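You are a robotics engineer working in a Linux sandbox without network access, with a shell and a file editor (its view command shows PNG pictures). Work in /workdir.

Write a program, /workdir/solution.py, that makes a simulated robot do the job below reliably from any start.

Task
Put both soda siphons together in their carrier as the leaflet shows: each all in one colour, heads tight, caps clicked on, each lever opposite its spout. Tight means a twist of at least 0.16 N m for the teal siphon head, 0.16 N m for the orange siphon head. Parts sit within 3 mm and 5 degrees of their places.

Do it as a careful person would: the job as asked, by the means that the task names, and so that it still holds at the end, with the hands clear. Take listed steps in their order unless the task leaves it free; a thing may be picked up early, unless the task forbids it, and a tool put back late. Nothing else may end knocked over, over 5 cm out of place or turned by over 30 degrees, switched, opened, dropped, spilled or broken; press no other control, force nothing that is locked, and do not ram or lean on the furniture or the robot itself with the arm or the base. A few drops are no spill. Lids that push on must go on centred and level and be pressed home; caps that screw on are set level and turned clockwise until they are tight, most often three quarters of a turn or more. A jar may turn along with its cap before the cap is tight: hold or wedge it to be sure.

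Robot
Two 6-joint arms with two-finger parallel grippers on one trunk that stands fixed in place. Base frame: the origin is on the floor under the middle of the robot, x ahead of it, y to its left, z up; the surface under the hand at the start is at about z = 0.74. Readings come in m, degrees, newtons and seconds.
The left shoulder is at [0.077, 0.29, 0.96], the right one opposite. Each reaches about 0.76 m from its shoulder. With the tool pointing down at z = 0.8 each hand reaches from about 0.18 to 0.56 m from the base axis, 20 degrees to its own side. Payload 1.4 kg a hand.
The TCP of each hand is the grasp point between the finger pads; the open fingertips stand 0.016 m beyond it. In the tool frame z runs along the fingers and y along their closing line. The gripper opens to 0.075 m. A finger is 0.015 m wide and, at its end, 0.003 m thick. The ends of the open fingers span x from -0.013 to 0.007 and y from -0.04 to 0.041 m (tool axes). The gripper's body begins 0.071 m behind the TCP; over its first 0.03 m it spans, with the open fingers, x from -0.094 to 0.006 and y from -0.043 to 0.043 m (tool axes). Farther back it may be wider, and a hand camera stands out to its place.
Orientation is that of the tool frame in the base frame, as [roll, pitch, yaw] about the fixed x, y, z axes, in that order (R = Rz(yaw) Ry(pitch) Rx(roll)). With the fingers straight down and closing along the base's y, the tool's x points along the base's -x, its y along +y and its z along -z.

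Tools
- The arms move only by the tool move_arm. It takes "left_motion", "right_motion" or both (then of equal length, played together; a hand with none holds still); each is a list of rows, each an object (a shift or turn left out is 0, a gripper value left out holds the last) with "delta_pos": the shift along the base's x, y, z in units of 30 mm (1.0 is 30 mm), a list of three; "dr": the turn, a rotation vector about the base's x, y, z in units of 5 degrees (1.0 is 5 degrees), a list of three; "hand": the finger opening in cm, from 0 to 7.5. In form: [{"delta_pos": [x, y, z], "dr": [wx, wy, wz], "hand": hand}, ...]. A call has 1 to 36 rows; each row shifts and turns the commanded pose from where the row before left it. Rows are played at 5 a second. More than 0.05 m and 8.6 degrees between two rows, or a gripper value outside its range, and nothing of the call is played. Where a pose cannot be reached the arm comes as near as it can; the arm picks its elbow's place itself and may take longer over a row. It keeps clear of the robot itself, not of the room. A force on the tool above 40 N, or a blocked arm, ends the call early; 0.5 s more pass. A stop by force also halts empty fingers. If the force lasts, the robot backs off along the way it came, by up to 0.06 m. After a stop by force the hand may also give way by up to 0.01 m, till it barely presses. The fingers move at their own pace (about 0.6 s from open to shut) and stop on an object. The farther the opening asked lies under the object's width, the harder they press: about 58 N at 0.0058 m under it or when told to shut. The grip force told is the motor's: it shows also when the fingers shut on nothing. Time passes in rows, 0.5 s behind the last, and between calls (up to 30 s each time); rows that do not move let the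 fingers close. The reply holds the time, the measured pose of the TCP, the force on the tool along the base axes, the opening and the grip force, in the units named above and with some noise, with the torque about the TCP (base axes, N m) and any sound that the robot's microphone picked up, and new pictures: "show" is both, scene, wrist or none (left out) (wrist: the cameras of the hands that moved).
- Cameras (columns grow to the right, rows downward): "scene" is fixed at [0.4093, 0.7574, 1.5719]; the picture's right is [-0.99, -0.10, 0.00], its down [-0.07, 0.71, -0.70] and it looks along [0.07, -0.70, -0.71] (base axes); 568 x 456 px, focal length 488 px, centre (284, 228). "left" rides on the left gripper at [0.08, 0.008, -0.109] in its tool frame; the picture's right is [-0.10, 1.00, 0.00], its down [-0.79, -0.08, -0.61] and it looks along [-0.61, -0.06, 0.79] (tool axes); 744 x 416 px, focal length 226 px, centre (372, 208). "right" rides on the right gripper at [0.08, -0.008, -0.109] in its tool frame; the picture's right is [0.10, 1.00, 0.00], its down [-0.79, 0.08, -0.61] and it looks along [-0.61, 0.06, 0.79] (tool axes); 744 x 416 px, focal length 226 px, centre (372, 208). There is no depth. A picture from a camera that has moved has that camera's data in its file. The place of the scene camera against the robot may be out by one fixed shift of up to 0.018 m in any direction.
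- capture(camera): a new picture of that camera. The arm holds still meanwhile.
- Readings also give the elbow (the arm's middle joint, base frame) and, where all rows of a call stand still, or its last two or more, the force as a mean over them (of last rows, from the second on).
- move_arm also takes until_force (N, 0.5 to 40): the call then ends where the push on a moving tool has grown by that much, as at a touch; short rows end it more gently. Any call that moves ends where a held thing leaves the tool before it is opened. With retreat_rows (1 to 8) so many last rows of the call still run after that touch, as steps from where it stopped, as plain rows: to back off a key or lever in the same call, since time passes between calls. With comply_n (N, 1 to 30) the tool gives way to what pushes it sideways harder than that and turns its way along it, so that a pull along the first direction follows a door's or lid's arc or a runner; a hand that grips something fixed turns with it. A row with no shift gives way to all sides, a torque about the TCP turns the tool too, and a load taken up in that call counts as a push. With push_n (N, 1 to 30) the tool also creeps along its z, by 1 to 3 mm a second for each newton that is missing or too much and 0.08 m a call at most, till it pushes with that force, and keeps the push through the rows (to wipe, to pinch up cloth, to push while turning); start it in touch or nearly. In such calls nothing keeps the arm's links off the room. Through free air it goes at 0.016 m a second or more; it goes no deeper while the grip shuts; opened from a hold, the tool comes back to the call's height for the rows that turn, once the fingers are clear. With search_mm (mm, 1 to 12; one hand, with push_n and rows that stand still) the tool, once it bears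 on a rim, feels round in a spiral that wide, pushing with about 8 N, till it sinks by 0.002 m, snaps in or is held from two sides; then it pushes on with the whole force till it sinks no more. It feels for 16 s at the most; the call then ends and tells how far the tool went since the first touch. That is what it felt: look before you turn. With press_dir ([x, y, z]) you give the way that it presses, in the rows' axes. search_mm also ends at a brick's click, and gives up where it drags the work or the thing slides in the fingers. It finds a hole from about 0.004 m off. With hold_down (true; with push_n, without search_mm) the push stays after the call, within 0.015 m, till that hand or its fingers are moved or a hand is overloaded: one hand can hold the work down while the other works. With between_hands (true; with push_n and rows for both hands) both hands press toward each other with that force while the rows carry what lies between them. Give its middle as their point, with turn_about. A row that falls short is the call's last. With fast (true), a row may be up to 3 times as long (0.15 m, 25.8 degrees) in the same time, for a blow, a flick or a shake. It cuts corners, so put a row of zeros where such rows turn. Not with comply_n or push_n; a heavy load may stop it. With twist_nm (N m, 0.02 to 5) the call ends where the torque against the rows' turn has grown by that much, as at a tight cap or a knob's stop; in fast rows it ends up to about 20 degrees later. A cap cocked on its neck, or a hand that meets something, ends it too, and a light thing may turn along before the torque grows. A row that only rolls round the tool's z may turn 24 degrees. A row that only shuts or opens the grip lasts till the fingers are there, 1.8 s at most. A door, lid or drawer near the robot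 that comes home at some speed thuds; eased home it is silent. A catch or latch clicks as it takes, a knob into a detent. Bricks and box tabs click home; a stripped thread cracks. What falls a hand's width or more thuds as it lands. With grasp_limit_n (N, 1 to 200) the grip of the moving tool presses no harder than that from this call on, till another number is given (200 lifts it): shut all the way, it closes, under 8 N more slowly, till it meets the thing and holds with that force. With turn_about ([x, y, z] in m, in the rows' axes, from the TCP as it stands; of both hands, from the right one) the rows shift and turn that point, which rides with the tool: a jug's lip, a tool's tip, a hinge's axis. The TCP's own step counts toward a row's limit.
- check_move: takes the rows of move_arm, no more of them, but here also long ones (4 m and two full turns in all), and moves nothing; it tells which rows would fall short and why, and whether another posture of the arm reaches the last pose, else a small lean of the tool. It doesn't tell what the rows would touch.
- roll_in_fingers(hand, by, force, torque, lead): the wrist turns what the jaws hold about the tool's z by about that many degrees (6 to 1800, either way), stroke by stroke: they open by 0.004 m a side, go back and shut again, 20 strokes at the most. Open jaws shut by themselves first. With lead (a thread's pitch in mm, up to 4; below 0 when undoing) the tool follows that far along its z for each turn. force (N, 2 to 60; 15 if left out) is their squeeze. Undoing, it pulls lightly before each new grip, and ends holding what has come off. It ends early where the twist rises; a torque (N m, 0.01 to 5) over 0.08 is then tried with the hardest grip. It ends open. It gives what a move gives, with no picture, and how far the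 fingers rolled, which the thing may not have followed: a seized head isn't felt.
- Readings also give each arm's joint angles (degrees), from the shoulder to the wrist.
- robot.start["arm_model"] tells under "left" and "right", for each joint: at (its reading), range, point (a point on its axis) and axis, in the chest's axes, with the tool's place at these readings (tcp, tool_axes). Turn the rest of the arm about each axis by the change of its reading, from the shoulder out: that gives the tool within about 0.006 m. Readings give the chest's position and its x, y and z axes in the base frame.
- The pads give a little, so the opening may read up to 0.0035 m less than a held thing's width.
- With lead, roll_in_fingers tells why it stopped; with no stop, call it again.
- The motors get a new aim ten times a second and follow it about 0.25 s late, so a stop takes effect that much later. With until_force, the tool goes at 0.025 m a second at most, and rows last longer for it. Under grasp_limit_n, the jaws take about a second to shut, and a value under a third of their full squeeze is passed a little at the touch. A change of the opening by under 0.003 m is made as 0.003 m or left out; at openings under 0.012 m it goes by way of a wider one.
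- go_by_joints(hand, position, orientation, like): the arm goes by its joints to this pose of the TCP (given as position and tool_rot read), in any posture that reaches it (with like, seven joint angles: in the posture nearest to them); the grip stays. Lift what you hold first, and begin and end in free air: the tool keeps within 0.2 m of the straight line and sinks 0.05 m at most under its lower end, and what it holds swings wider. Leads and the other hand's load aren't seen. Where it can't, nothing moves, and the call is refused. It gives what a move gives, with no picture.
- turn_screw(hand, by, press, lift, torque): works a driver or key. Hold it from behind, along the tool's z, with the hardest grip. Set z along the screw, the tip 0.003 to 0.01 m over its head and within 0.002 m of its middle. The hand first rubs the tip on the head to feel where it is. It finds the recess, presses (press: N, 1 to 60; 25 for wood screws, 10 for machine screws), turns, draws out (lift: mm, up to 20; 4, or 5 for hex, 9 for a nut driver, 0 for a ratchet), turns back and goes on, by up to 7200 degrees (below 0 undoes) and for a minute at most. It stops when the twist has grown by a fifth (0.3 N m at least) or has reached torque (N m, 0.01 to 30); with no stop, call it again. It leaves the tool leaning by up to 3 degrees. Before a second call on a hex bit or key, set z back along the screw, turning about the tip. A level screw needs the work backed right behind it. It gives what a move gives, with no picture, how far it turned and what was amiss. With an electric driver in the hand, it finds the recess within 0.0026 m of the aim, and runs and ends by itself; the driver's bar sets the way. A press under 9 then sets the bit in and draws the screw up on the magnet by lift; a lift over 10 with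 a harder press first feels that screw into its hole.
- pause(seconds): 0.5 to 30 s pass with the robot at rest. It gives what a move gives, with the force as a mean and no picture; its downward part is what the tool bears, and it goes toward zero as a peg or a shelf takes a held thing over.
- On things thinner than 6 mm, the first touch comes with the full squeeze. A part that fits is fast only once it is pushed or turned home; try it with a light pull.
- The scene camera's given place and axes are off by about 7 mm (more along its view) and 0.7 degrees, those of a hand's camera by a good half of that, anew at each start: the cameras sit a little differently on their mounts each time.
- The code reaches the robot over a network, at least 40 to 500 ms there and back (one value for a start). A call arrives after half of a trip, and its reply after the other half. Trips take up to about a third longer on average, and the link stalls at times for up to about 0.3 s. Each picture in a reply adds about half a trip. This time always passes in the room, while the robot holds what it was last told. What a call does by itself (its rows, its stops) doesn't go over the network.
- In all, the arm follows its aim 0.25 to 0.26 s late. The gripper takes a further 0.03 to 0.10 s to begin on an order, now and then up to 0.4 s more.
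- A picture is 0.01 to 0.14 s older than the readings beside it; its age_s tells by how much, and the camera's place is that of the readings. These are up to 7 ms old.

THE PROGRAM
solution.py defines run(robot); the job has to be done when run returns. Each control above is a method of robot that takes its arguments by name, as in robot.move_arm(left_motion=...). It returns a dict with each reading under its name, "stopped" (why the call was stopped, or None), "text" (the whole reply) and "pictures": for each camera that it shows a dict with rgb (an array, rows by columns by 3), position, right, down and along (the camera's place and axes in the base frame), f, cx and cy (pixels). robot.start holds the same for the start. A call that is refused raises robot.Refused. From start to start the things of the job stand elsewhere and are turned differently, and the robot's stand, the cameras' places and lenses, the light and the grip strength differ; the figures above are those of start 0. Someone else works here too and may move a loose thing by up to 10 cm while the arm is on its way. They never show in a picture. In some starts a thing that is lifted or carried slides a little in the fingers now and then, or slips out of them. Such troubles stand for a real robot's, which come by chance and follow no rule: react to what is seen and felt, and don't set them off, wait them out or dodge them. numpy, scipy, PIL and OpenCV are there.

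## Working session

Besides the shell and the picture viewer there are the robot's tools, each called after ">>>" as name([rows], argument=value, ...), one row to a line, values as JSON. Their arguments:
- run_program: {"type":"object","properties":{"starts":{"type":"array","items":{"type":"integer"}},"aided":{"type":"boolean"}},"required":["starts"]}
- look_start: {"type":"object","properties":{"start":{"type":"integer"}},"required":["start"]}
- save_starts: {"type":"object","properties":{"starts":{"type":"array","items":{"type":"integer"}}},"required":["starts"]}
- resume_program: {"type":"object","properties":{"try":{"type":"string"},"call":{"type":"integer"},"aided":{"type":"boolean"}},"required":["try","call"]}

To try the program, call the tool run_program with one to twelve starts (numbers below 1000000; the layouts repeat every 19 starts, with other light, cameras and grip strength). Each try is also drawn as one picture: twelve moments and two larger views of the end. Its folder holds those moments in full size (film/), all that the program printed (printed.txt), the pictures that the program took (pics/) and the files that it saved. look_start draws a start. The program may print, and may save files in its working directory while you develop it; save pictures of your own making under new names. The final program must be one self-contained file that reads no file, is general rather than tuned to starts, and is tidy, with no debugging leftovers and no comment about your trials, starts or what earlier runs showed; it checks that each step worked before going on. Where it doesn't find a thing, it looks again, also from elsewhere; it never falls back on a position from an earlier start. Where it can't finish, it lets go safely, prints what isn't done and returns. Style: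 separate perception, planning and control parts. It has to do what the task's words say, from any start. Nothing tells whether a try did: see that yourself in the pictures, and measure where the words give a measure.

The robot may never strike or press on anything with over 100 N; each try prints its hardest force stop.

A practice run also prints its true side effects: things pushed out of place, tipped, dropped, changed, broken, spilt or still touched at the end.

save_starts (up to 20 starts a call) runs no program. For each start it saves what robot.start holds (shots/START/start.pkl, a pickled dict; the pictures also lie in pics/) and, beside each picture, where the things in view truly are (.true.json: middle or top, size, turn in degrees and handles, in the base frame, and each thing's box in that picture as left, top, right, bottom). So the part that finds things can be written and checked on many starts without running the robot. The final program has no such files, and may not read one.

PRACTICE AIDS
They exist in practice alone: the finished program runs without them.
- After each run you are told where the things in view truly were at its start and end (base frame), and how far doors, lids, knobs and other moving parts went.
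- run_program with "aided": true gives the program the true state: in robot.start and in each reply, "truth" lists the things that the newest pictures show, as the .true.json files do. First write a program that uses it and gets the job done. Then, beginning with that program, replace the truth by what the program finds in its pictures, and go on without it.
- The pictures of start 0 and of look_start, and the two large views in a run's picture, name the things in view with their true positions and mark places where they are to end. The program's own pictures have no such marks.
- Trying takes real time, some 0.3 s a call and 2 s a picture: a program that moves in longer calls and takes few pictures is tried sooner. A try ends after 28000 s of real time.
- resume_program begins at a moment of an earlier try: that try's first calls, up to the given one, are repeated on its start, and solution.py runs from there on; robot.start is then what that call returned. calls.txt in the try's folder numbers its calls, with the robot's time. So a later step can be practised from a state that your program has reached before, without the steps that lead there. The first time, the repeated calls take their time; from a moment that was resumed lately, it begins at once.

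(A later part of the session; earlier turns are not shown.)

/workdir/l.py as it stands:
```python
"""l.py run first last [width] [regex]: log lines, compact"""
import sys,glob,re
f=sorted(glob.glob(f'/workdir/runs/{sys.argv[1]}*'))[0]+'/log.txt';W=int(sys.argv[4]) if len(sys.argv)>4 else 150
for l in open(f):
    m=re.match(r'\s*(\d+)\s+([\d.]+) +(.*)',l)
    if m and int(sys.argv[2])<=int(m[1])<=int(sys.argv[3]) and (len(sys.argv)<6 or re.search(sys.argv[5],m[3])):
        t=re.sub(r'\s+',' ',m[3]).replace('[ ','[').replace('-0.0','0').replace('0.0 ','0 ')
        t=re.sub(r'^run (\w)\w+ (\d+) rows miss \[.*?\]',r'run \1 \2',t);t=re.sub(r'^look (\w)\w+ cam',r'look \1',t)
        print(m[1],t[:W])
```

```bash
cd /workdir && cat v.py; cat t89.py; cat src/view.py
```

```text
"""v.py run scale cols call[b] ...   whole pictures;  v.py run z:thing[:i]:radius_mm[:dz] cols call..  zoom"""
exec(open('/workdir/dev.py').read())
r=Run(sys.argv[1]);ims=[]
for c in sys.argv[4:]:
    v=r.at(int(c.rstrip('bn')),'b' not in c);m='n' not in c
    if sys.argv[2][0]=='z':
        _,name,i,rad,dz,size=(sys.argv[2].split(':')+['0','400'][len(sys.argv[2].split(':'))-4:])
        t=r.thing(name.replace('_',' '),int(i));ims.append(zoom(r.w,v,carry(t.T,t.shape.middle*[0,0,1]+[0,0,float(dz)*MM]),float(rad)*MM,int(size),f'{v.call} {v.name}',m))
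    else: ims.append(show(r.w,v,float(sys.argv[2]),None,f'{v.call} {v.name}',m))
grid(ims,int(sys.argv[3]))
exec(open('/workdir/dev.py').read())
import re
def tilt(t,s): return angle_between(t.T[:3,2],s.T[:3,2])/DEG
r=Run('033_start68');w=r.w
for c,name in ((221,'seal'),(227,'seal'),(233,'seal'),(242,'bottle'),(245,'bottle'),(247,'bottle'),(249,'bottle')):
    for play in (Thing.SNUG,Thing.LOOSE):
        v=r.at(c,False);B=w.bottles[0]
        if name=='seal': part=next(s for s in w.seals if s.parent is B);sup=B;seat=B.T@shift(z=0.148)
        else: part=B;sup=w.carrier;seat=sup.T@shift(0,POCKET_Y*np.sign(sup.T[1,1]),POCKET_FLOOR)
        top=carry(seat,part.shape.skin.max(0)*UP)
        part.reset(seat,np.zeros(6),play,sup);part.loosen(six((0.7*MM,0.7*MM,1.5*MM),DEG),pose(top))
        s=w.track(v).get(part)
        print(c,name,'loose' if play is Thing.LOOSE else 'snug',s and (round(s.length),round(s.coloured,2),round(s.edged,2),s.proves),f'tilt {tilt(part,sup):.1f}',np.round((carry(part.T,part.shape.skin.max(0)*UP)-top)/MM,1),part.missed)
for run in sorted(glob.glob('runs/029_*'))+['runs/033_start72','runs/033_start109']:
    r=Run(run[5:]);w=r.w;L=open(run+'/log.txt').read().split('\n');out=[]
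    for i,l in enumerate(L):
        m=re.match(r' *(\d+) .* shows_in (\w+ \w+) in (\w+ \w+)',l)
        if not m or ' look ' not in L[i+1]: continue
        c=int(m[1])+1
        try: v=r.at(c,False)
        except Exception as e: continue
        cand=[t for t in w.known() if t.name==m[2] and t.parent is not None and t.parent.name==m[3]]
        if not cand: continue
        part=cand[0];T0=part.T;part.play=Thing.LOOSE;s=w.track(v).get(part)
        out.append(f'{part.kind[:2]}:'+(f'{s.edged*10:.0f}/{tilt(part,part.parent):.1f}' if s else '-'))
    print(run[5:],*out,flush=True)
# ======================================================================================
# Perception: pictures
# ======================================================================================

GREYS = ('white', 'steel')
# The hues and the saturations of the coloured materials: lowest, highest, and how softly each range ends.
TINTS = {'teal': ((160, 198, 8), (0.3, 9, 0.15)), 'red': ((-10, 12, 4), (0.33, 9, 0.15)),
         'orange': ((12, 28, 4), (0.55, 9, 0.12)), 'brown': ((15, 28, 4), (0.28, 0.6, 0.1)),
         'wood': ((27, 62, 4), (0.2, 0.68, 0.1)), 'brass': ((29, 55, 4), (0.35, 9, 0.15))}


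def band(x, low, high, soft):
    return np.clip(np.minimum(x - low, high - x) / soft + 0.5, 0, 1)


def sample(image, pixels):
    pixels = pixels.astype(np.float32)
    return cv2.remap(image, pixels[..., 0], pixels[..., 1], cv2.INTER_LINEAR, borderMode=cv2.BORDER_REPLICATE).astype(np.float32)


def grey_balance(picture):
    """The colour cast of a camera."""
    rgb = cv2.GaussianBlur(np.asarray(picture['rgb'], np.float32), (0, 0), 0.7)
    top, low = rgb.max(2), rgb.min(2)
    greys = np.vstack([rgb[(top - low < 0.3 * top) & (top > 100) & (top < 245)], np.ones(3)])
    return np.median(greys / greys.mean(1, keepdims=True), 0).astype(np.float32)


def camera_pose(picture):
    axes = np.column_stack([picture[name] for name in ('right', 'down', 'along')])
    return pose(picture['position'], Rotation.from_matrix(axes).as_matrix())


class View:
    """One picture, with masks from 0 to 255 for how much its pixels look like each material, and its camera's pose T."""

    def __init__(self, name, picture, camera, balance):
        self.name, self.camera, self.T, self.robot_cover = name, camera, camera.T, None
        self.f, self.centre = picture['f'], np.array([picture['cx'], picture['cy']]) - 0.5
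        self.rgb = np.asarray(picture['rgb'], np.uint8)
        self.size = np.array(self.rgb.shape[1::-1])
        smooth = cv2.GaussianBlur(self.rgb.astype(np.float32), (0, 0), 0.7) / balance
        hue, sat, val = cv2.split(cv2.cvtColor(smooth, cv2.COLOR_RGB2HSV))
        hue = (hue + 60) % 360 - 60
        warm_hue = hue - np.clip(val - 140, 0, 130) * 0.07  # warm colours turn yellow where they are bright
        masks, tinged = {}, 0.45 * band(sat * val, 7, 999, 4)  # in glare or deep shade, little but the hue is left
        for colour, (hues, (low, high, soft)) in TINTS.items():
            full = np.maximum(band(sat, low, high, soft) * band(sat * val, 12, 999, 8), tinged * band(sat, max(0.11, low / 3), high, 0.05))
            masks[colour] = band(hue if colour in ('teal', 'red') else warm_hue, *hues) * full
        masks['steel'] = band(sat, -1, 0.25, 0.1) * band(val, 0, 999, 30)
        masks['white'] = masks['steel'] * band(val, np.percentile(val[::4, ::4], 90) / 4, 999, 30)
        masks['black'] = band(val, -99, 100, 30) * band(sat * val, -99, 16, 8)
        self.masks = {colour: (255 * mask).astype(np.uint8) for colour, mask in masks.items()}
        self.light = np.minimum(val * (sat < 0.3), 255).astype(np.uint8)

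    def project(self, points):
        """Pixels and depths of points."""
        P = (points - self.T[:3, 3]) @ self.T[:3, :3]
        return self.centre + self.f * P[..., :2] / np.maximum(P[..., 2:], 1e-3), P[..., 2]

    def shows(self, pixels, depths, margin=3):
        return (depths > 0.02) & (pixels > margin).all(-1) & (pixels < self.size - 1 - margin).all(-1)

    def at_height(self, pixel, z):
        """The point at height z that lies behind a pixel."""
        ray = self.T[:3, :3] @ np.append((pixel - self.centre) / self.f, 1)
        return self.T[:3, 3] + ray * (z - self.T[2, 3]) / min(ray[2], -1e-3)

    def paint(self, image, solids, T, corner=(0, 0), scale=1, value=255):
        """Draws the silhouettes of solids into an image that starts at the pixel `corner`."""
        for piece in (piece for solid in solids for piece in solid.pieces):
            pixels, depths = self.project(carry(T, piece))
            if (depths > 0.02).sum() > 2:
                pixels = ((pixels[depths > 0.02] + 0.5 - corner) * scale - 0.5).clip(-9999, 9999)
                cv2.fillConvexPoly(image, cv2.convexHull((pixels * 16).astype(np.int32)), value, cv2.LINE_8, 4)


class Outline:
    """Points on those edges of a shape that face a view, with their normals in the picture."""

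    def __init__(self, view, shape, T, count=200):
        a, b, n1, n2 = shape.edges
        sight = unit(carry(inverse(T), view.T[:3, 3]) - (a + b) / 2)
        facing1, facing2 = (n1 * sight).sum(1), (n2 * sight).sum(1)
        rim = (facing1 > 0) != (facing2 > 0)
        edges = np.nonzero(rim | (np.minimum(facing1, facing2) > 0.15) & ((n1 * n2).sum(1) < 0.5))[0]
        (first, z1), (last, z2) = view.project(carry(T, a[edges])), view.project(carry(T, b[edges]))
        lengths = norm(last - first, axis=1) * (view.shows(first, z1, -9) & view.shows(last, z2, -9))
        ends = np.cumsum(lengths)
        self.spacing = max(1.5, lengths.sum() / count)
        stations = np.arange(self.spacing / 2, lengths.sum(), self.spacing)
        k = np.searchsorted(ends, stations)
        t, edges = ((stations - ends[k]) / lengths[k] + 1)[:, None], edges[k]
        self.local = a[edges] * (1 - t) + b[edges] * t
        self.lifted = carry(T, self.local + 0.8 * MM * unit(n1[edges] + n2[edges]))
        self.pixels, depths = view.project(carry(T, self.local))
        self.normals = unit((last - first)[k][:, ::-1] * [1, -1])
        self.normals *= np.where(((view.project(self.lifted)[0] - self.pixels) * self.normals).sum(1) < 0, -1, 1)[:, None]
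        self.rim, self.colours = rim[edges], shape.colours[edges]
        self.deep = 0.7 * np.minimum(norm(self.local[:, :2], axis=1), 0.025) * view.f / np.maximum(depths, 0.02)
        self.keep(view.shows(self.pixels, depths))

    def __len__(self):
        return len(self.local)

    def keep(self, chosen):
        for name in ('local', 'lifted', 'pixels', 'normals', 'rim', 'colours', 'deep'):
            setattr(self, name, getattr(self, name)[chosen])

    def slopes(self, view, T):
        """How far the points have moved along their normals, and how they move on with a twist of the shape."""
        points = carry(T, self.local)
        pixels, depths = view.project(points)
        gain = np.column_stack([self.normals * view.f, ((view.centre - pixels) * self.normals).sum(1)])
        gain = gain / np.maximum(depths, 0.02)[:, None] @ view.T[:3, :3].T
        return ((pixels - self.pixels) * self.normals).sum(1), np.hstack([gain, np.cross(points, gain)])

    def across(self, offsets):
        return self.pixels[:, None] + self.normals[:, None] * offsets[..., None]

    def material(self, view, offsets):
        """How much the picture looks like the shape's own material at offsets along the normals."""
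        pixels = self.across(offsets)
        found = np.zeros(pixels.shape[:2], np.float32)
        for colour in set(self.colours):
            found[self.colours == colour] = sample(view.masks[colour], pixels[self.colours == colour]) / 255
        return found

    def within(self, view, offsets):
        """The same just inside these offsets or, as rims mirror other colours, well inside them."""
        near = np.maximum(self.material(view, offsets - 1.5), self.material(view, offsets - 2.5))
        return np.maximum(near, 0.6 * self.material(view, offsets - self.deep[:, None]))

    def contrast(self, view, offsets):
        """How sharply the colour changes across the outline, at evenly spaced offsets."""
        tangents = self.normals[:, None, ::-1] * [1, -1]
        strips = sum(sample(view.rgb, self.across(offsets) + tangents * t) for t in (-1, 0, 1)) / 3
        change = 2 * ndimage.gaussian_filter1d(strips, 1.3, axis=1, order=1, mode='nearest')
        grey = change.mean(2, keepdims=True)
        return np.sqrt(((change - grey) ** 2).sum(2) + 0.5 * grey[..., 0] ** 2)

    def ridges(self, view, offsets):
        """From 0 to 1, how near a clear edge lies to each of these offsets, which are half a pixel apart."""
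        size = self.contrast(view, offsets)
        return 3 * ndimage.gaussian_filter1d(is_peak(size) * size / (size + 8), 1.2, axis=1)

    def seek_colour(self, view, reach):
        """Offsets to where the material ends, within each point's reach in pixels, and how clear they are."""
        offsets = np.arange(-int(reach.max()) - 5, int(reach.max()) + 6.0)
        drop = ndimage.correlate1d(self.material(view, offsets), np.array([1, 1, 1, 0, -1, -1, -1]) / 3, mode='nearest')
        drop *= np.minimum(ndimage.maximum_filter1d(self.contrast(view, offsets), 5) / 12, 1)
        best = (drop * nearness(offsets, reach)).argmax(1)
        clear = drop[np.arange(len(self)), best] * self.rim * ~np.isin(self.colours, GREYS)
        return offsets[best], np.where(clear > 0.4, clear, 0)

    def seek_edge(self, view, reach):
        """Offsets, to a fraction of a pixel, to the sharpest change of colour within reach, and how clear they are."""
        offsets = np.arange(-int(reach.max()) - 4, int(reach.max()) + 4.1, 0.5)
        size, within, without = self.contrast(view, offsets), self.within(view, offsets), self.material(view, offsets + 2)
        worth = np.sqrt(size) * is_peak(size) * (0.15 + within) * (1 - 0.4 * without) * nearness(offsets, reach)
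        i, best = np.arange(len(self)), worth.argmax(1).clip(1, len(offsets) - 2)
        left, middle, right = size[i, best - 1], size[i, best], size[i, best + 1]
        found = offsets[best] + 0.25 * (right - left) / np.maximum(2 * middle - left - right, 1e-6)
        clear = np.clip((middle - 2.5) / 8, 0, 1) * (worth[i, best] > 0) * (within[i, best] > 0.3)
        return np.where(clear > 0, found, 0), clear


def is_peak(rows):
    return (rows >= np.roll(rows, 1, 1)) & (rows > np.roll(rows, -1, 1))


def nearness(offsets, reach):
    t = offsets / reach[:, None]
    return np.exp(-0.85 * t * t) * (abs(t) <= 1)


def drop_hidden(view, outlines, bodies):
    """Takes those points out of the outlines that one of the (shape, pose, margin) bodies hides."""
    points = np.vstack([np.zeros((0, 3))] + [outline.lifted for outline in outlines])
    seen = np.ones(len(points), bool)
    for shape, T, margin in bodies:
        back = inverse(T)
        seen[seen] = ~shape.hides(carry(back, points[seen]), carry(back, view.T[:3, 3]), margin)
    for outline, own in zip(outlines, np.split(seen, np.cumsum([len(outline) for outline in outlines]))):
        outline.keep(own)
```

```bash
cd /workdir && cat dev.py | head -80; python3 v.py 034_start192 z:teal_cap:0:45:0:400 4 925b 925 926b 926
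```

```text
import pickle,sys,json,os,time,glob
for _n in 'geometry shapes parts view world find plan control job'.split():
    exec(compile(open(f'/workdir/src/{_n}.py').read(),f'/workdir/src/{_n}.py','exec'))
_s=open('/workdir/src/debug.py').read()
exec(_s[_s.index('def mmdeg'):_s.index('class Spy')])
from PIL import Image,ImageDraw
np.set_printoptions(precision=2,suppress=True,linewidth=170)
def draw(view,items,sc=2,crop=None,rot=True,block=(),label=None,count=400):
    im=Image.fromarray(np.clip(view.rgb,0,255).astype(np.uint8))
    l,t,r,b=[int(v) for v in (crop if crop is not None else (0,0,*view.size))]
    im=im.crop((l,t,r,b)).resize((int((r-l)*sc),int((b-t)*sc)),Image.BICUBIC);d=ImageDraw.Draw(im)
    os_=[Outline(view,s,T,count=count) for s,T in items]
    if os_: drop_hidden(view,os_,[(s,T,0) for s,T in list(items)+list(block)])
    for o in os_:
        for u,rim in zip(o.pixels,o.rim):
            x,y=(u+0.5-[l,t])*sc
            d.rectangle((x-.5,y-.5,x+.5,y+.5),fill=(0,255,0) if rim else (0,120,255))
    im=im.rotate(180) if rot else im
    if label is not None: ImageDraw.Draw(im).text((3,3),str(label),fill=(255,255,0))
    return im
def grid(ims,cols,fn='/workdir/v/a.png'):
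    w=max(i.width for i in ims);h=max(i.height for i in ims)
    M=Image.new('RGB',(w*cols,h*((len(ims)+cols-1)//cols)))
    for k,i in enumerate(ims): M.paste(i,(k%cols*w,k//cols*h))
    M.save(fn)
def around(view,X,r):
    u,z=view.project(np.array(X));k=r*view.f/z
    return (u[0]-k,u[1]-k,u[0]+k,u[1]+k),k
def loadpic(png):
    j=json.load(open(png[:-4]+'.json'));j['rgb']=np.array(Image.open(png).convert('RGB'));return j
def truth_poses(tr):
    out=[]
    for t in tr:
        n=t['name'].split();kind=n[-1];col=n[0] if n[0] in('teal','orange') else None
        c=np.array(t['centre']);yaw=t['yaw']*DEG
        if kind=='leaflet': T=pose([c[0],c[1],TABLE])@turn('z',yaw+math.pi/2)@shift(x=-0.0965)
        elif kind=='carrier': T=pose([c[0],c[1],TABLE])@turn('z',yaw+math.pi/2)
        elif kind=='cap': T=pose([c[0],c[1],TABLE])@turn('z',yaw-math.pi/2)@shift(x=0.015)
        elif kind=='head': T=pose(c)@turn('z',yaw-math.pi/2)@turn('y',math.pi/2)@turn('z',70*DEG)@shift(-0.0155,0,-0.028)
        else: T=pose([c[0],c[1],t['foot_top_z'][0]])@turn('z',yaw)
        out.append((kind,col,T))
    return out
def seed(w,tr,sig=1.0):
    for kind,col,T in truth_poses(tr):
        t=next(t for t in w.things if t.kind==kind and not t.found and col in(None,t.colour))
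        if kind=='carrier': w.table_edge=T[1,3]-0.64
        t.reset(T,Thing.SLIDES*sig*(6 if kind in('head','cap') else 1),Thing.SLIDES)
def show(w,v,sc=1,crop=None,label=None,marks=True):
    v.T=v.camera.T
    return draw(v,[(t.shape,t.T) for t in w.known()] if marks else [],sc,crop,v.name!='scene',[(s,T) for s,T,m in w.robot_bodies(v)],label)
def zoom(w,v,X,r,size=400,label=None,marks=True):
    v.T=v.camera.T;c,k=around(v,X,r);c=[int(x) for x in c];c[2]=c[0]+int(2*k);c[3]=c[1]+int(2*k)
    return show(w,v,size/int(2*k),c,label,marks)
class Stub:
    Refused=ValueError
    def __init__(s,start): s.start=start
class Run:
    """looks: call -> (name, snapshot before, x after, file)"""
    def __init__(s,run):
        run=sorted(glob.glob(f'/workdir/runs/{run}*'))[0].split('/')[-1]
        s.name=run;s.R=list(records(run));s.k=Assembler(Stub(s.R[0][2]));s.w=s.k.world
        s.looks=[r for r in s.R if r[1]=='look']
        s.calls={r[0]:r for r in s.R if r[1]=='call'}
    def at(s,call,after=True,name=None):
        r=[r for r in s.looks if r[0]<=call and name in(None,r[2])][-1]
        restore(s.k,r[3])
        if after: s.w.belief.x=r[4].copy()
        p=dict(r[5]);p['rgb']=cv2.imdecode(p['rgb'],1)
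        v=s.w.view_of(r[2],p);v.call=r[0];return v
    def thing(s,name,i=0): return [t for t in s.w.things if name in t.name][i]
```

View /workdir/v/a.png

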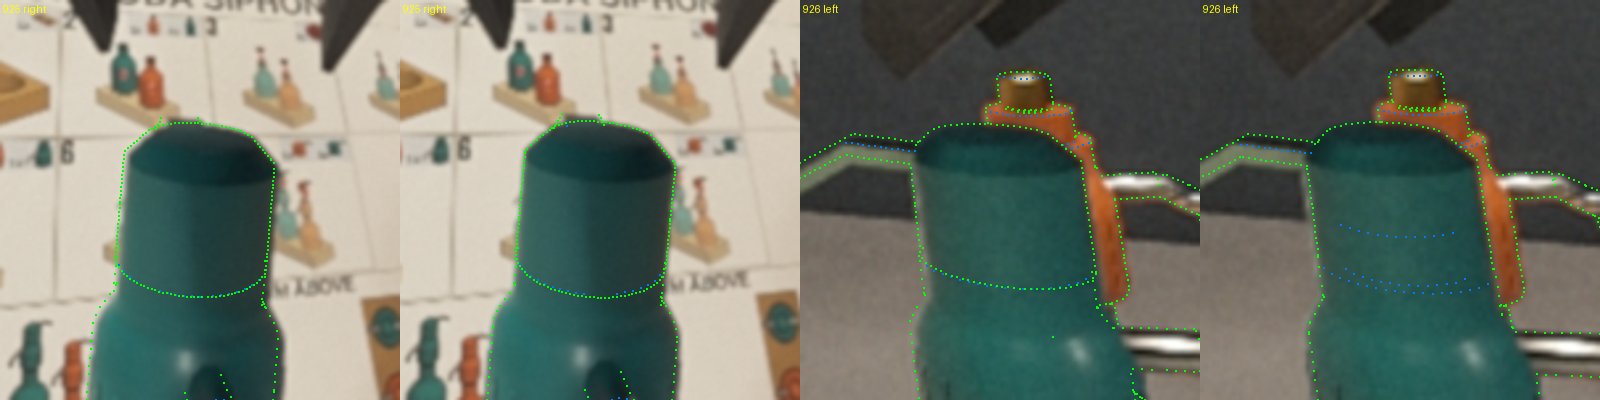

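```bash
cd /workdir && python3 l.py 034_start195 233 363 200 "OFFSET|trim|SETB|take|line_up|enter|watching|set_down|put_aside|home" ; echo; python3 l.py 034_start204 247 324 200 "OFFSET|trim|SETB|take|line_up|enter|watching|set_down|put_aside|home"
```

```text
233 take white tube left lean 60 at [0.49 -0.17 0.75] q [-50. 46. 79. -8. 6. 2.]
238 trim 0 calls [2.5 1.9 2.0 -0.1 -0.3 0.7] -> [2.5 1.9 2.0 -0.1 -0.3 0.7] True
242 trim 2 calls [0.4 0.9 -2.8 -0.2 0.1 0.1] -> [-0.2 -0.4 1.0 -0.5 -0.1 -0.2] True
250 watching True from [-115.58 -199.8 57.78]
250 line_up left q [-29. 37. 50. 32. 0. -2.]
253 OFFSET [2.4 4.6 133.8 0.9 -0.8 0.0] +- [0.4 0.6 0.3 0.2 0.2 0.2]
255 trim 2 calls [5.1 -1.0 8.2 -0.6 -1.1 0] -> [-0.1 0.9 -2.4 0 0.5 0.0] True
256 enter 
261 trim 5 calls [-1.0 0.2 2.8 0.2 0.1 0.0] -> [0 -0.3 0.5 0.7 0.2 -0.3] True
263 OFFSET [-0.4 -0.3 133.8 -0.4 -0.5 0] +- [0.4 0.5 0.2 0.2 0.2 0.2]
273 OFFSET [-0.4 -3.0 128.1 0.5 -1.2 0.0] +- [0.4 0.6 0.3 0.2 0.2 0.2]
273 SETBACK the white tube doesn't go in
280 watching True from [-113.41 -199.64 62.57]
280 line_up left q [-29. 36. 53. 29. 0. -2.]
283 OFFSET [0.2 4.3 135.1 1.0 -1.0 0.0] +- [0.4 0.6 0.3 0.2 0.2 0.2]
284 trim 1 calls [4.2 1.0 6.8 -0.7 -1.2 0] -> [-0.1 1.7 -2.3 -0.1 0.1 0] True
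285 enter 
287 trim 2 calls [-1.6 0.4 -2.8 0.3 -0.3 0.0] -> [0 -0.3 -1.4 0.5 0.1 0.0] True
289 OFFSET [0.4 -0.4 132.6 -0.3 -0.5 0] +- [0.4 0.6 0.3 0.2 0.2 0.2]
295 trim 6 calls [0.1 -0.6 -0.9 0.6 0.1 0.0] -> [-0.2 -0.3 -0.5 0.3 0 0.0] True
297 OFFSET [-0.1 -0.3 133.3 -0.1 -0.2 0] +- [0.4 0.6 0.2 0.2 0.2 0.2]
307 OFFSET [-1.8 -1.1 128.5 0.5 -0.8 0.0] +- [0.4 0.6 0.3 0.2 0.2 0.2]
307 SETBACK the white tube doesn't go in
309 put_aside 
309 set_down white tube left lean 62 at [0.26 0.28 0.74] q [29. 50. 96. 54. -10. 26.]
316 trim 1 calls [-0.1 -0.8 -5.5 -0.1 0.1 -0.1] -> [1.3 0.4 0.8 -0.2 -0.3 0.3] True
319 take white tube left lean 83 at [0.26 0.28 0.74] q [24. 34. 118. 32. -1. 33.]
323 trim 0 calls [1.2 0.2 1.6 0.7 -0.3 0.2] -> [1.2 0.2 1.6 0.7 -0.3 0.2] True
329 trim 4 calls [1.1 -1.3 -5.6 -0.3 -0.2 -0.3] -> [0.1 -0.1 0.5 -0.4 -0.2 0.0] True
337 watching True from [-155.52 -170.39 58.7 ]
337 line_up left q [-29. 23. 91. -19. 0. -1.]
340 OFFSET [2.5 2.8 134.8 0.6 -1.0 0.0] +- [0.5 0.6 0.3 0.2 0.2 0.2]
342 trim 2 calls [3.4 -1.6 7.2 -0.8 -0.8 0.0] -> [1.2 -0.4 -1.6 -0.1 0.3 -0.1] True
343 enter 
345 trim 2 calls [-2.1 -2.5 -1.1 0.5 -0.5 0.0] -> [0 0.1 0.4 0.3 0.1 -0.3] True
347 OFFSET [-0.3 -0.3 133.5 -0.2 -0.2 0] +- [0.5 0.5 0.2 0.2 0.2 0.2]
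354 OFFSET [-0.1 -0.4 124.0 0.4 -0.7 0.0] +- [0.5 0.5 0.2 0.2 0.2 0.2]
354 entered [-0.1 -0.4 124.0 0.4 -0.7 0.0]
354 push_home 
357 OFFSET [1.0 0.5 104.5 0.3 -0.4 0.0] +- [0.6 0.6 0.2 0.2 0.2 0.2]
359 home [2.1 -0.1 -0.2 0 -0.1 0]
363 take teal head right lean 90 at [0.38 -0.22 0.76] q [26. 42. 99. 36. -13. 25.]

247 take white tube right lean 52 at [0.53 -0.37 0.75] q [-11. 16. 122. -11. 7. 1.]
251 trim 0 calls [1.4 -0.9 3.4 0.2 -0.5 -0.5] -> [1.4 -0.9 3.4 0.2 -0.5 -0.5] True
255 trim 2 calls [0.1 -1.1 -3.6 -0.1 -0.3 -0.3] -> [0.5 0.3 0.3 0 -0.7 0.1] True
263 watching True from [-114.58 198.06 61.33]
263 line_up right q [10. 27. 60. 40. 4. -1.]
266 OFFSET [-1.2 -1.7 137.3 -0.9 0.4 0.0] +- [0.3 0.4 0.3 0.2 0.2 0.2]
268 trim 2 calls [2.0 -0.2 4.7 0.1 -1.0 0] -> [-1.6 -0.7 -2.2 0 0.2 -0.2] True
269 enter 
270 trim 1 calls [-1.4 -0.1 -1.3 -0.2 -0.2 0] -> [0 0.1 -0.5 -0.2 0.1 0.0] True
272 OFFSET [2.8 8.2 131.3 -0.2 -0.3 0] +- [0.4 0.4 0.3 0.2 0.2 0.2]
276 trim 4 calls [8.4 -1.6 -1.4 -0.3 0 0] -> [0.2 0.1 0.4 -0.4 -0.1 0] True
278 OFFSET [0.4 0.6 134.1 -0.2 -0.3 0] +- [0.3 0.3 0.2 0.2 0.2 0.2]
288 OFFSET [1.3 4.2 128.0 -2.0 0.4 0.0] +- [0.4 0.3 0.3 0.2 0.2 0.2]
288 SETBACK the white tube doesn't go in
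295 watching True from [-148.39 252.22 77.72]
295 line_up right q [10. 22. 70. 33. 5. -1.]
298 OFFSET [-9.2 -11.2 137.1 -0.4 2.6 0.0] +- [0.9 1.6 0.4 0.8 0.5 0.2]
300 trim 2 calls [14.3 -2.3 4.8 -2.0 -1.7 0] -> [0 1.6 -0.7 -0.8 0.4 -0.3] True
301 enter 
304 trim 3 calls [-1.3 -0.2 -2.5 0.1 -0.7 0.0] -> [0.2 0.2 -0.7 0.3 -0.4 -0.2] True
306 OFFSET [7.3 0.2 136.4 -0.2 -2.1 0] +- [0.4 0.4 0.3 0.2 0.2 0.2]
309 trim 3 calls [3.3 6.3 3.1 -1.9 0.9 -0.2] -> [0 0.1 -0.2 -1.1 0.1 -0.1] True
311 OFFSET [0.1 0.1 133.6 -0.5 -1.0 0] +- [0.3 0.4 0.2 0.2 0.2 0.2]
315 OFFSET [-0.5 -0.8 123.1 -1.6 -0.7 0] +- [0.3 0.4 0.3 0.2 0.2 0.2]
315 entered [-0.5 -0.8 123.1 -1.6 -0.7 0]
315 push_home 
318 OFFSET [-1.0 0.4 105.5 -0.4 0.1 0.0] +- [0.3 0.3 0.3 0.2 0.2 0.1]
320 home [0.1 3.5 -0.7 0.5 0 0.0]
324 take teal head right lean 38 at [0.45 -0.61 0.76] q [-41. 36. 135. -46. 8. 21.]
```

```bash
cd /workdir && cat src/control.py; cat t67.py
```

```text
# ======================================================================================
# Control: one arm
# ======================================================================================

class Setback(Exception):
    """Something didn't go as planned; the step may be tried anew."""


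def eased(rows):
    """Fractions of a way, row by row: speeding up over three rows, and slowing down over the last three."""
    middles = np.arange(rows) + 0.5
    speeds = np.minimum(np.minimum(middles, rows - middles), 3)
    return np.cumsum(speeds) / speeds.sum()


def row_lengths(postures):
    """How many rows of the longest kind each step between these postures would fill."""
    tools = forward(np.array(postures))
    steps = mismatch(tools[:-1], tools[1:])
    return np.maximum(norm(steps[:, :3], axis=1) / 0.046, norm(steps[:, 3:], axis=1) / (8 * DEG))


class Arm:
    """Drives an arm joint by joint. Each joint is a spring with dry friction, so its command has to lead it."""
    STIFFNESS = np.array([80, 80, 80, 10, 10, 10.0])
    FRICTION = np.array([[0.45, 0.47, 0.2, 0.58, 0.64, 0.68], [0, 0.11, 0.14, 0.41, 0.65, 0]]) * DEG  # unloaded, and for each N m
    BREAKAWAY, KICK_GAIN = np.array([1.1, 1.1, 0.85, 0.75, 0.75, 0.7]), np.array([2.4, 1.8, 2.4, 2.4, 2.4, 2.4])
    SCATTER = np.array([0.05, 0.07, 0.17, 0.09, 0.05, 0.05]) * DEG  # of the smallest turns
    STRETCHED = 55 * DEG  # with its elbow straighter than this, the arm is hard to steer
    WAYS, SUBSETS = np.array([[1], [-1]]), np.array(list(itertools.product((0, 1), repeat=6)))[1:]

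    def __init__(self, robot, world, hand):
        self.robot, self.world, self.hand = robot, world, hand
        self.leads, self.kicks = self.WAYS * np.ones(6), self.WAYS * self.BREAKAWAY  # for both ways, in units of the friction
        self.command, self.heard, self.shut, self.opening = hand.reading.copy(), '', False, hand.gap
        self.grip_gap = 0.0  # the fingers' gap when they were last shut
        self.clear_height = 0.0  # straight below this, the hand is down among things

    def friction(self, reading):
        return self.FRICTION[0] + self.FRICTION[1] * abs(weight_torques(reading))

    def yielding(self, force, reading=None):
        """How far the joints' commands must lie off for the tool to exert a force."""
        frames = self.hand.frames(self.hand.reading if reading is None else reading)
        return joint_twists(frames, frames[6, :3, 3])[:3].T @ force / self.STIFFNESS

    @property
    def burden(self):
        load = self.world.load_of(self.hand)
        return UP * (0 if load is None else WEIGHTS[load.kind])

    @property
    def slack(self):
        """The commands' offset at which no joint creeps."""
        return self.leads.mean(0) * self.friction(self.hand.reading) + self.yielding(self.burden)

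    def call(self, method, path=None, **arguments):
        try:
            reply = method(**arguments)
        except self.robot.Refused as refusal:
            raise Setback(f'a move of the {self.hand.name} was refused: {refusal}') from refusal
        self.world.clock = reply['clock']
        self.hand.follow(reply, path)
        self.world.other(self.hand).follow(reply)
        self.heard += ''.join(line for line in reply['text'].split('\n') if line.startswith('heard'))
        return reply

    def wait(self, seconds):
        return self.call(self.robot.pause, seconds=seconds)

    def reset_command(self):
        """Makes the robot's own command the pose at which the hand is; it drifts over many calls, and after a stop it isn't known."""
        reply, side = self.wait(0.5), self.hand.side
        self.command, self.leads = self.hand.joints_in(reply), self.leads - self.leads.mean(0)
        self.call(self.robot.go_by_joints, hand=side, position=reply[f'{side}_position'], orientation=reply[f'{side}_tool_rot'],
                  like=reply[f'{side}_joint angles'])

    def play(self, rows, path=None, **options):
        reply = self.call(self.robot.move_arm, path, **{f'{self.hand.side}_motion': rows}, **options)
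        if reply['stopped'] or 'out of reach' in reply['text']:
            for load in self.world.loads() if 'left the tool' in (reply['stopped'] or '') else ():
                load.lose()
            self.reset_command()
            raise Setback(reply['stopped'] or f"the {self.hand.name} can't reach there")
        return reply

    def send(self, commands, path, gap=None):
        """Plays joint commands as rows, split up where a row would be too long."""
        stations = [self.command]
        for command, length in zip(commands, row_lengths([self.command, *commands])):
            stations += list(np.linspace(stations[-1], command, 2 + int(length))[1:])
        for first in range(0, len(stations) - 1, 36):
            own = np.array(stations[first:first + 37])
            steps = mismatch(forward(own[:-1]), forward(own[1:])) / six(0.03, 5 * DEG)
            rows = [{'delta_pos': step[:3].tolist(), 'dr': step[3:].tolist()} for step in steps]
            if gap is not None:
                rows[0]['hand'], self.shut, self.opening = float(np.clip(100 * gap, 0, 7.5)), False, gap
            reply = self.play(rows, path)
            self.command = own[-1]
        return reply

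    def leading(self, path):
        """The commands that draw the joints along a path, the way each one turns at last, and how far."""
        if not np.isfinite(path).all():
            raise Setback(f"the {self.hand.name} can't reach there")
        start, burden = self.hand.reading, self.burden
        moving = np.ptp(np.vstack([start, path]), axis=0) > 0.3 * DEG
        commands, way, turned_at = [], np.zeros(6), start
        for k, q in enumerate(path):
            ahead = path[min(k + 2, len(path) - 1)] - (path[k - 1] if k else start)
            new_way = np.where(moving & (abs(ahead) > 0.1 * DEG), np.sign(ahead), way)
            kick, turned_at = 1 + 0.3 * (new_way != way), np.where(new_way != way, q, turned_at)
            way = new_way
            lead = self.leads.mean(0) + way * kick * (self.leads[0] - self.leads[1]) / 2
            commands.append(np.where(moving, q, start) + lead * self.friction(q) + self.yielding(burden, q))
        return np.array(commands), way, abs(path[-1] - turned_at)

    def run(self, path, gap=None, free=True):
        """Follows joint readings row by row. In free air, what is left of the way corrects the leads."""
        commands, way, last_stretch = self.leading(path)
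        self.send([*commands, commands[-1], commands[-1], np.where(way != 0, path[-1], self.hand.reading) + self.slack], path, gap)
        miss = path[-1] - self.hand.reading
        if free and abs(miss).max() > 4 * DEG:
            self.reset_command()
            raise Setback(f"the {self.hand.name} didn't get there")
        if free:
            self.leads += 0.25 * (miss / self.friction(path[-1])).clip(-0.6, 0.6) * (last_stretch > 2 * DEG) * (way == self.WAYS)

    def bear_down(self, path, pushes):
        """Follows joint readings while pushing down by so much in each row. Returns the torque about z at their end.

        The robot stops an arm that lags too far behind its command, sooner in a call's last row.
        """
        gives = np.array([self.yielding(-UP, q) for q in path])
        lags = np.array([row_lengths([q, q + give])[0] for q, give in zip(path, gives)])
        pushes = np.minimum(pushes, np.append(np.full(len(path) - 1, 4.3), 2.0) / lags)
        reply = self.send(self.leading(path)[0] + gives * pushes[:, None], path)
        self.send([self.hand.reading + self.slack], [self.hand.reading])
        return reply[f'{self.hand.side}_wrist_torque'][2]

    def press(self, force):
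        """Pushes down with about that force for a moment."""
        pushes = force * np.array([0.3, 0.6, 0.85, 1, 1, 1, 0.6, 0.25])
        self.bear_down(np.tile(self.hand.reading, (len(pushes), 1)), pushes)

    def follow_route(self, route, gap=None):
        path, self.clear_height = [self.hand.reading], 0.0
        for q in route:
            rows = 3 + int(max(10 * row_lengths(np.linspace(path[-1], q, 9)).max(), span(path[-1], q) / 0.04))
            path += list(path[-1] + np.outer(eased(rows), q - path[-1]))
        self.run(np.array(path[1:]), gap)

    def glide(self, tool, step=0.012, **options):
        """Moves the tool along a straight line, by about `step` in each row."""
        way = mismatch(self.hand.T, tool)
        rows = 2 + int(max(norm(way[:3]), 0.15 * norm(way[3:])) / step)
        self.run(self.hand.readings_for(between(self.hand.T, tool, eased(rows))), **options)

    def pulse(self, turns):
        """Turns joints by about so much with one short kick, and learns how hard they need to be kicked."""
        start, ways, friction = self.hand.reading, np.sign(turns) == self.WAYS, self.friction(self.hand.reading)

        def strength(turned):
            return np.sign(turns) * self.KICK_GAIN * np.sqrt(np.maximum(turned * np.sign(turns), 0) / friction)

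        for turns in np.outer(0.7 ** np.arange(8), turns):  # a kick that took two rows would carry much too far
            kicked = start + self.slack + friction * ((self.kicks * ways).sum(0) + strength(turns))
            if row_lengths([self.command, kicked])[0] < 1:
                break
        self.send([kicked, start + self.slack + turns], [start + turns])
        self.kicks = self.kicks + ways * np.clip(0.4 * (strength(turns) - strength(self.hand.reading - start)), -0.15, 0.15)
        self.kicks = self.WAYS * np.clip(self.WAYS * self.kicks, self.BREAKAWAY - 0.5, self.BREAKAWAY + 0.8)

    def error(self, tool, point, tolerance, axes=np.eye(3)):
        """What is left of the way to `tool` at a point that rides with it, and the joints' effects, in tolerances."""
        T = self.hand.T
        weights = block_diag(axes.T, axes.T) / tolerance[:, None]
        miss = mismatch(pose(point), tool @ inverse(T) @ pose(point))
        return weights @ miss, weights @ joint_twists(self.hand.frames(self.hand.reading), point)

    def trim(self, tool, tolerance, point=None, axes=np.eye(3), pulses=12):
        """Nudges the tool to within a tolerance of a pose, each time with those joints that promise most."""
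        held = np.zeros(3) if point is None else carry(inverse(self.hand.T), point)
        for _ in range(pulses):
            miss, J = self.error(tool, carry(self.hand.T, held), tolerance, axes)
            if abs(miss).max() < 1:
                return True
            effects, used = (J * J).sum(0), J.T * self.SUBSETS[..., None]
            options = np.linalg.solve(used @ used.transpose(0, 2, 1) + np.diag(0.1 * effects), used @ miss[:, None])[..., 0]
            left = norm(miss - options @ J.T, axis=1) ** 2 + (0.1 * options ** 2 + self.SUBSETS * self.SCATTER ** 2) @ effects
            turns = options[left.argmin()]
            if span(turns, 0) > 0.014:
                self.glide(tool)
            else:
                self.pulse(turns)
        return abs(self.error(tool, carry(self.hand.T, held), tolerance, axes)[0]).max() < 1

    def fingers(self, gap, force=None):
        """Opens the fingers to a gap, or shuts them with a force."""
        self.shut, self.opening = force is not None, gap or self.opening
        self.play([{'hand': float(np.clip(100 * gap, 0, 7.5))}], **({'grasp_limit_n': force} if self.shut else {}))
        self.grip_gap = self.hand.gap

    def check_grip(self):
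        load = self.world.load_of(self.hand)
        if load is not None and self.hand.gap < 0.4 * self.grip_gap:
            load.lose()
            raise Setback(f'the {load.name} has slipped out of the fingers')
exec(open('/workdir/dev.py').read())
r=Run(sys.argv[1])
for c in range(int(sys.argv[3]),int(sys.argv[4])):
    if c in r.calls:
        x=r.calls[c];o=x[4]
        print(c,x[2],[(t['centre'],t['yaw'],t['tilt']) for t in o.get('truth') or [] if all(k in t['name'] for k in sys.argv[2].split('_'))],o.get('right_wrist_force'),o.get('right_finger_gap'),o.get('right_position'))
```

```bash
cd /workdir; cat src/geometry.py | sed -n 85,185p
```

```text
    A[:3, 3:] = np.cross(T[:3, 3], T[:3, :3].T).T
    return A


def about(point, T):
    """The motion T, made about a point instead of the origin."""
    return pose(point) @ T @ pose(-np.asarray(point))


def along(a, b):
    """A pose at a whose z axis points to b."""
    z = unit(np.subtract(b, a))
    x = unit(np.cross([0, 1, 0] if abs(z[1]) < 0.9 else [1, 0, 0], z))
    return pose(a, np.column_stack([x, np.cross(z, x), z]))


def between(A, B, fractions):
    """Poses on the straight way from A to B."""
    t = np.asarray(fractions, float)[:, None]
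    R = Rotation.from_rotvec(t * rotation_vector(B @ inverse(A))).as_matrix() @ A[:3, :3]
    return pose(A[:3, 3] * (1 - t) + B[:3, 3] * t, R)


def mismatch(A, B):
    """The shift and the turn that take the pose A to B."""
    return np.concatenate([B[..., :3, 3] - A[..., :3, 3], rotation_vector(B @ inverse(A))], -1)


def heading(v):
    return math.atan2(v[1], v[0])


def angle_between(a, b):
    return math.acos(np.clip(unit(a) @ unit(b), -1, 1))


# ======================================================================================
# Models: kinematics of one arm, in the frame of its foot
# ======================================================================================

FEET = {'left': (0.06, 0.3, 0.96), 'right': (0.06, -0.3, 0.96)}
SHOULDER, UPPER_ARM, FOREARM, WRIST = 0.02, 0.264, (0.245, 0.06), 0.074
WRIST_TO_TOOL = turn('y', math.pi) @ shift(0.044, 0, 0.1663)
JOINT_LOW = np.array([-140, -88, 28, -88, -88, -118]) * DEG
JOINT_HIGH = np.array([140, 118, 175, 88, 88, 118]) * DEG


def tool_pose(point, bearing, tilt, roll=0.0):
    """The fingers lean by `tilt` from straight down toward `bearing` and are rolled about themselves."""
    return pose(point) @ turn('z', bearing) @ turn('y', math.pi - np.asarray(tilt)) @ turn('z', roll)


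def joint_frames(q):
    """The frames of the six joints and, last, of the tool."""
    q = np.moveaxis(q, -1, 0)
    steps = [turn('z', q[0]), shift(x=SHOULDER) @ turn('y', q[1]), shift(z=UPPER_ARM) @ turn('y', q[2] - math.pi / 2),
             shift(FOREARM[0], 0, FOREARM[1]) @ turn('y', q[3] - math.pi / 2), shift(z=-WRIST) @ turn('x', q[4]),
             turn('z', q[5]), WRIST_TO_TOOL]
    return np.stack(list(itertools.accumulate(steps, np.matmul)), -3)


def forward(q):
    return joint_frames(q)[..., 6, :, :]


def joint_axes(frames):
    return frames[range(6), :3, [2, 1, 1, 1, 0, 2]]


def joint_twists(frames, point):
    """How a point on the tool shifts and turns for each joint's turn, as columns."""
    axes = joint_axes(frames)
    return np.hstack([np.cross(axes, point - frames[:6, :3, 3]), axes]).T


def joints_for(T):
    """The joint angles that put the tool at T, or NaN where it is out of reach."""
    W = T @ inverse(WRIST_TO_TOOL)
    x, y, z = np.moveaxis(W[..., :3, 3], -1, 0)
    yaw = np.arctan2(y, x)
    c, s = np.cos(yaw)[..., None], np.sin(yaw)[..., None]
    ahead, aside = c * W[..., 0, :3] + s * W[..., 1, :3], c * W[..., 1, :3] - s * W[..., 0, :3]
    pitch = np.arctan2(ahead[..., 2], W[..., 2, 2])
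    r, h = np.hypot(x, y) - SHOULDER + WRIST * np.sin(pitch), z + WRIST * np.cos(pitch)
    fore = math.hypot(*FOREARM)
    cosine = (r * r + h * h - UPPER_ARM ** 2 - fore ** 2) / (2 * UPPER_ARM * fore)
    bend = np.arccos(np.where(abs(cosine) <= 1, cosine, np.nan))
    shoulder = np.arctan2(r, h) - np.arctan2(fore * np.sin(bend), UPPER_ARM + fore * cosine)
    elbow = bend + math.pi / 2 - math.atan2(*FOREARM)
    return np.stack([yaw, shoulder, elbow, wrap(pitch + math.pi - shoulder - elbow),
                     -np.arcsin(aside[..., 2].clip(-1, 1)), np.arctan2(aside[..., 0], aside[..., 1])], -1)


def weight_torques(q):
    """About what the arm's own weight puts on each joint, in N m."""
    frames = joint_frames(q)
    at = frames[:, :3, 3]
    middles = np.array([at[0], (at[1] + at[2]) / 2, (at[2] + at[3]) / 2, (at[3] + at[4]) / 2, at[4],
                        carry(frames[6], (-0.039, 0, -0.086))])
    weights = np.outer([0, 1.3, 1.0, 0.45, 0.35, 0.6], -9.81 * UP)
    return np.array([axis @ np.cross(middles[j:] - at[j], weights[j:]).sum(0) for j, axis in enumerate(joint_axes(frames))])
```

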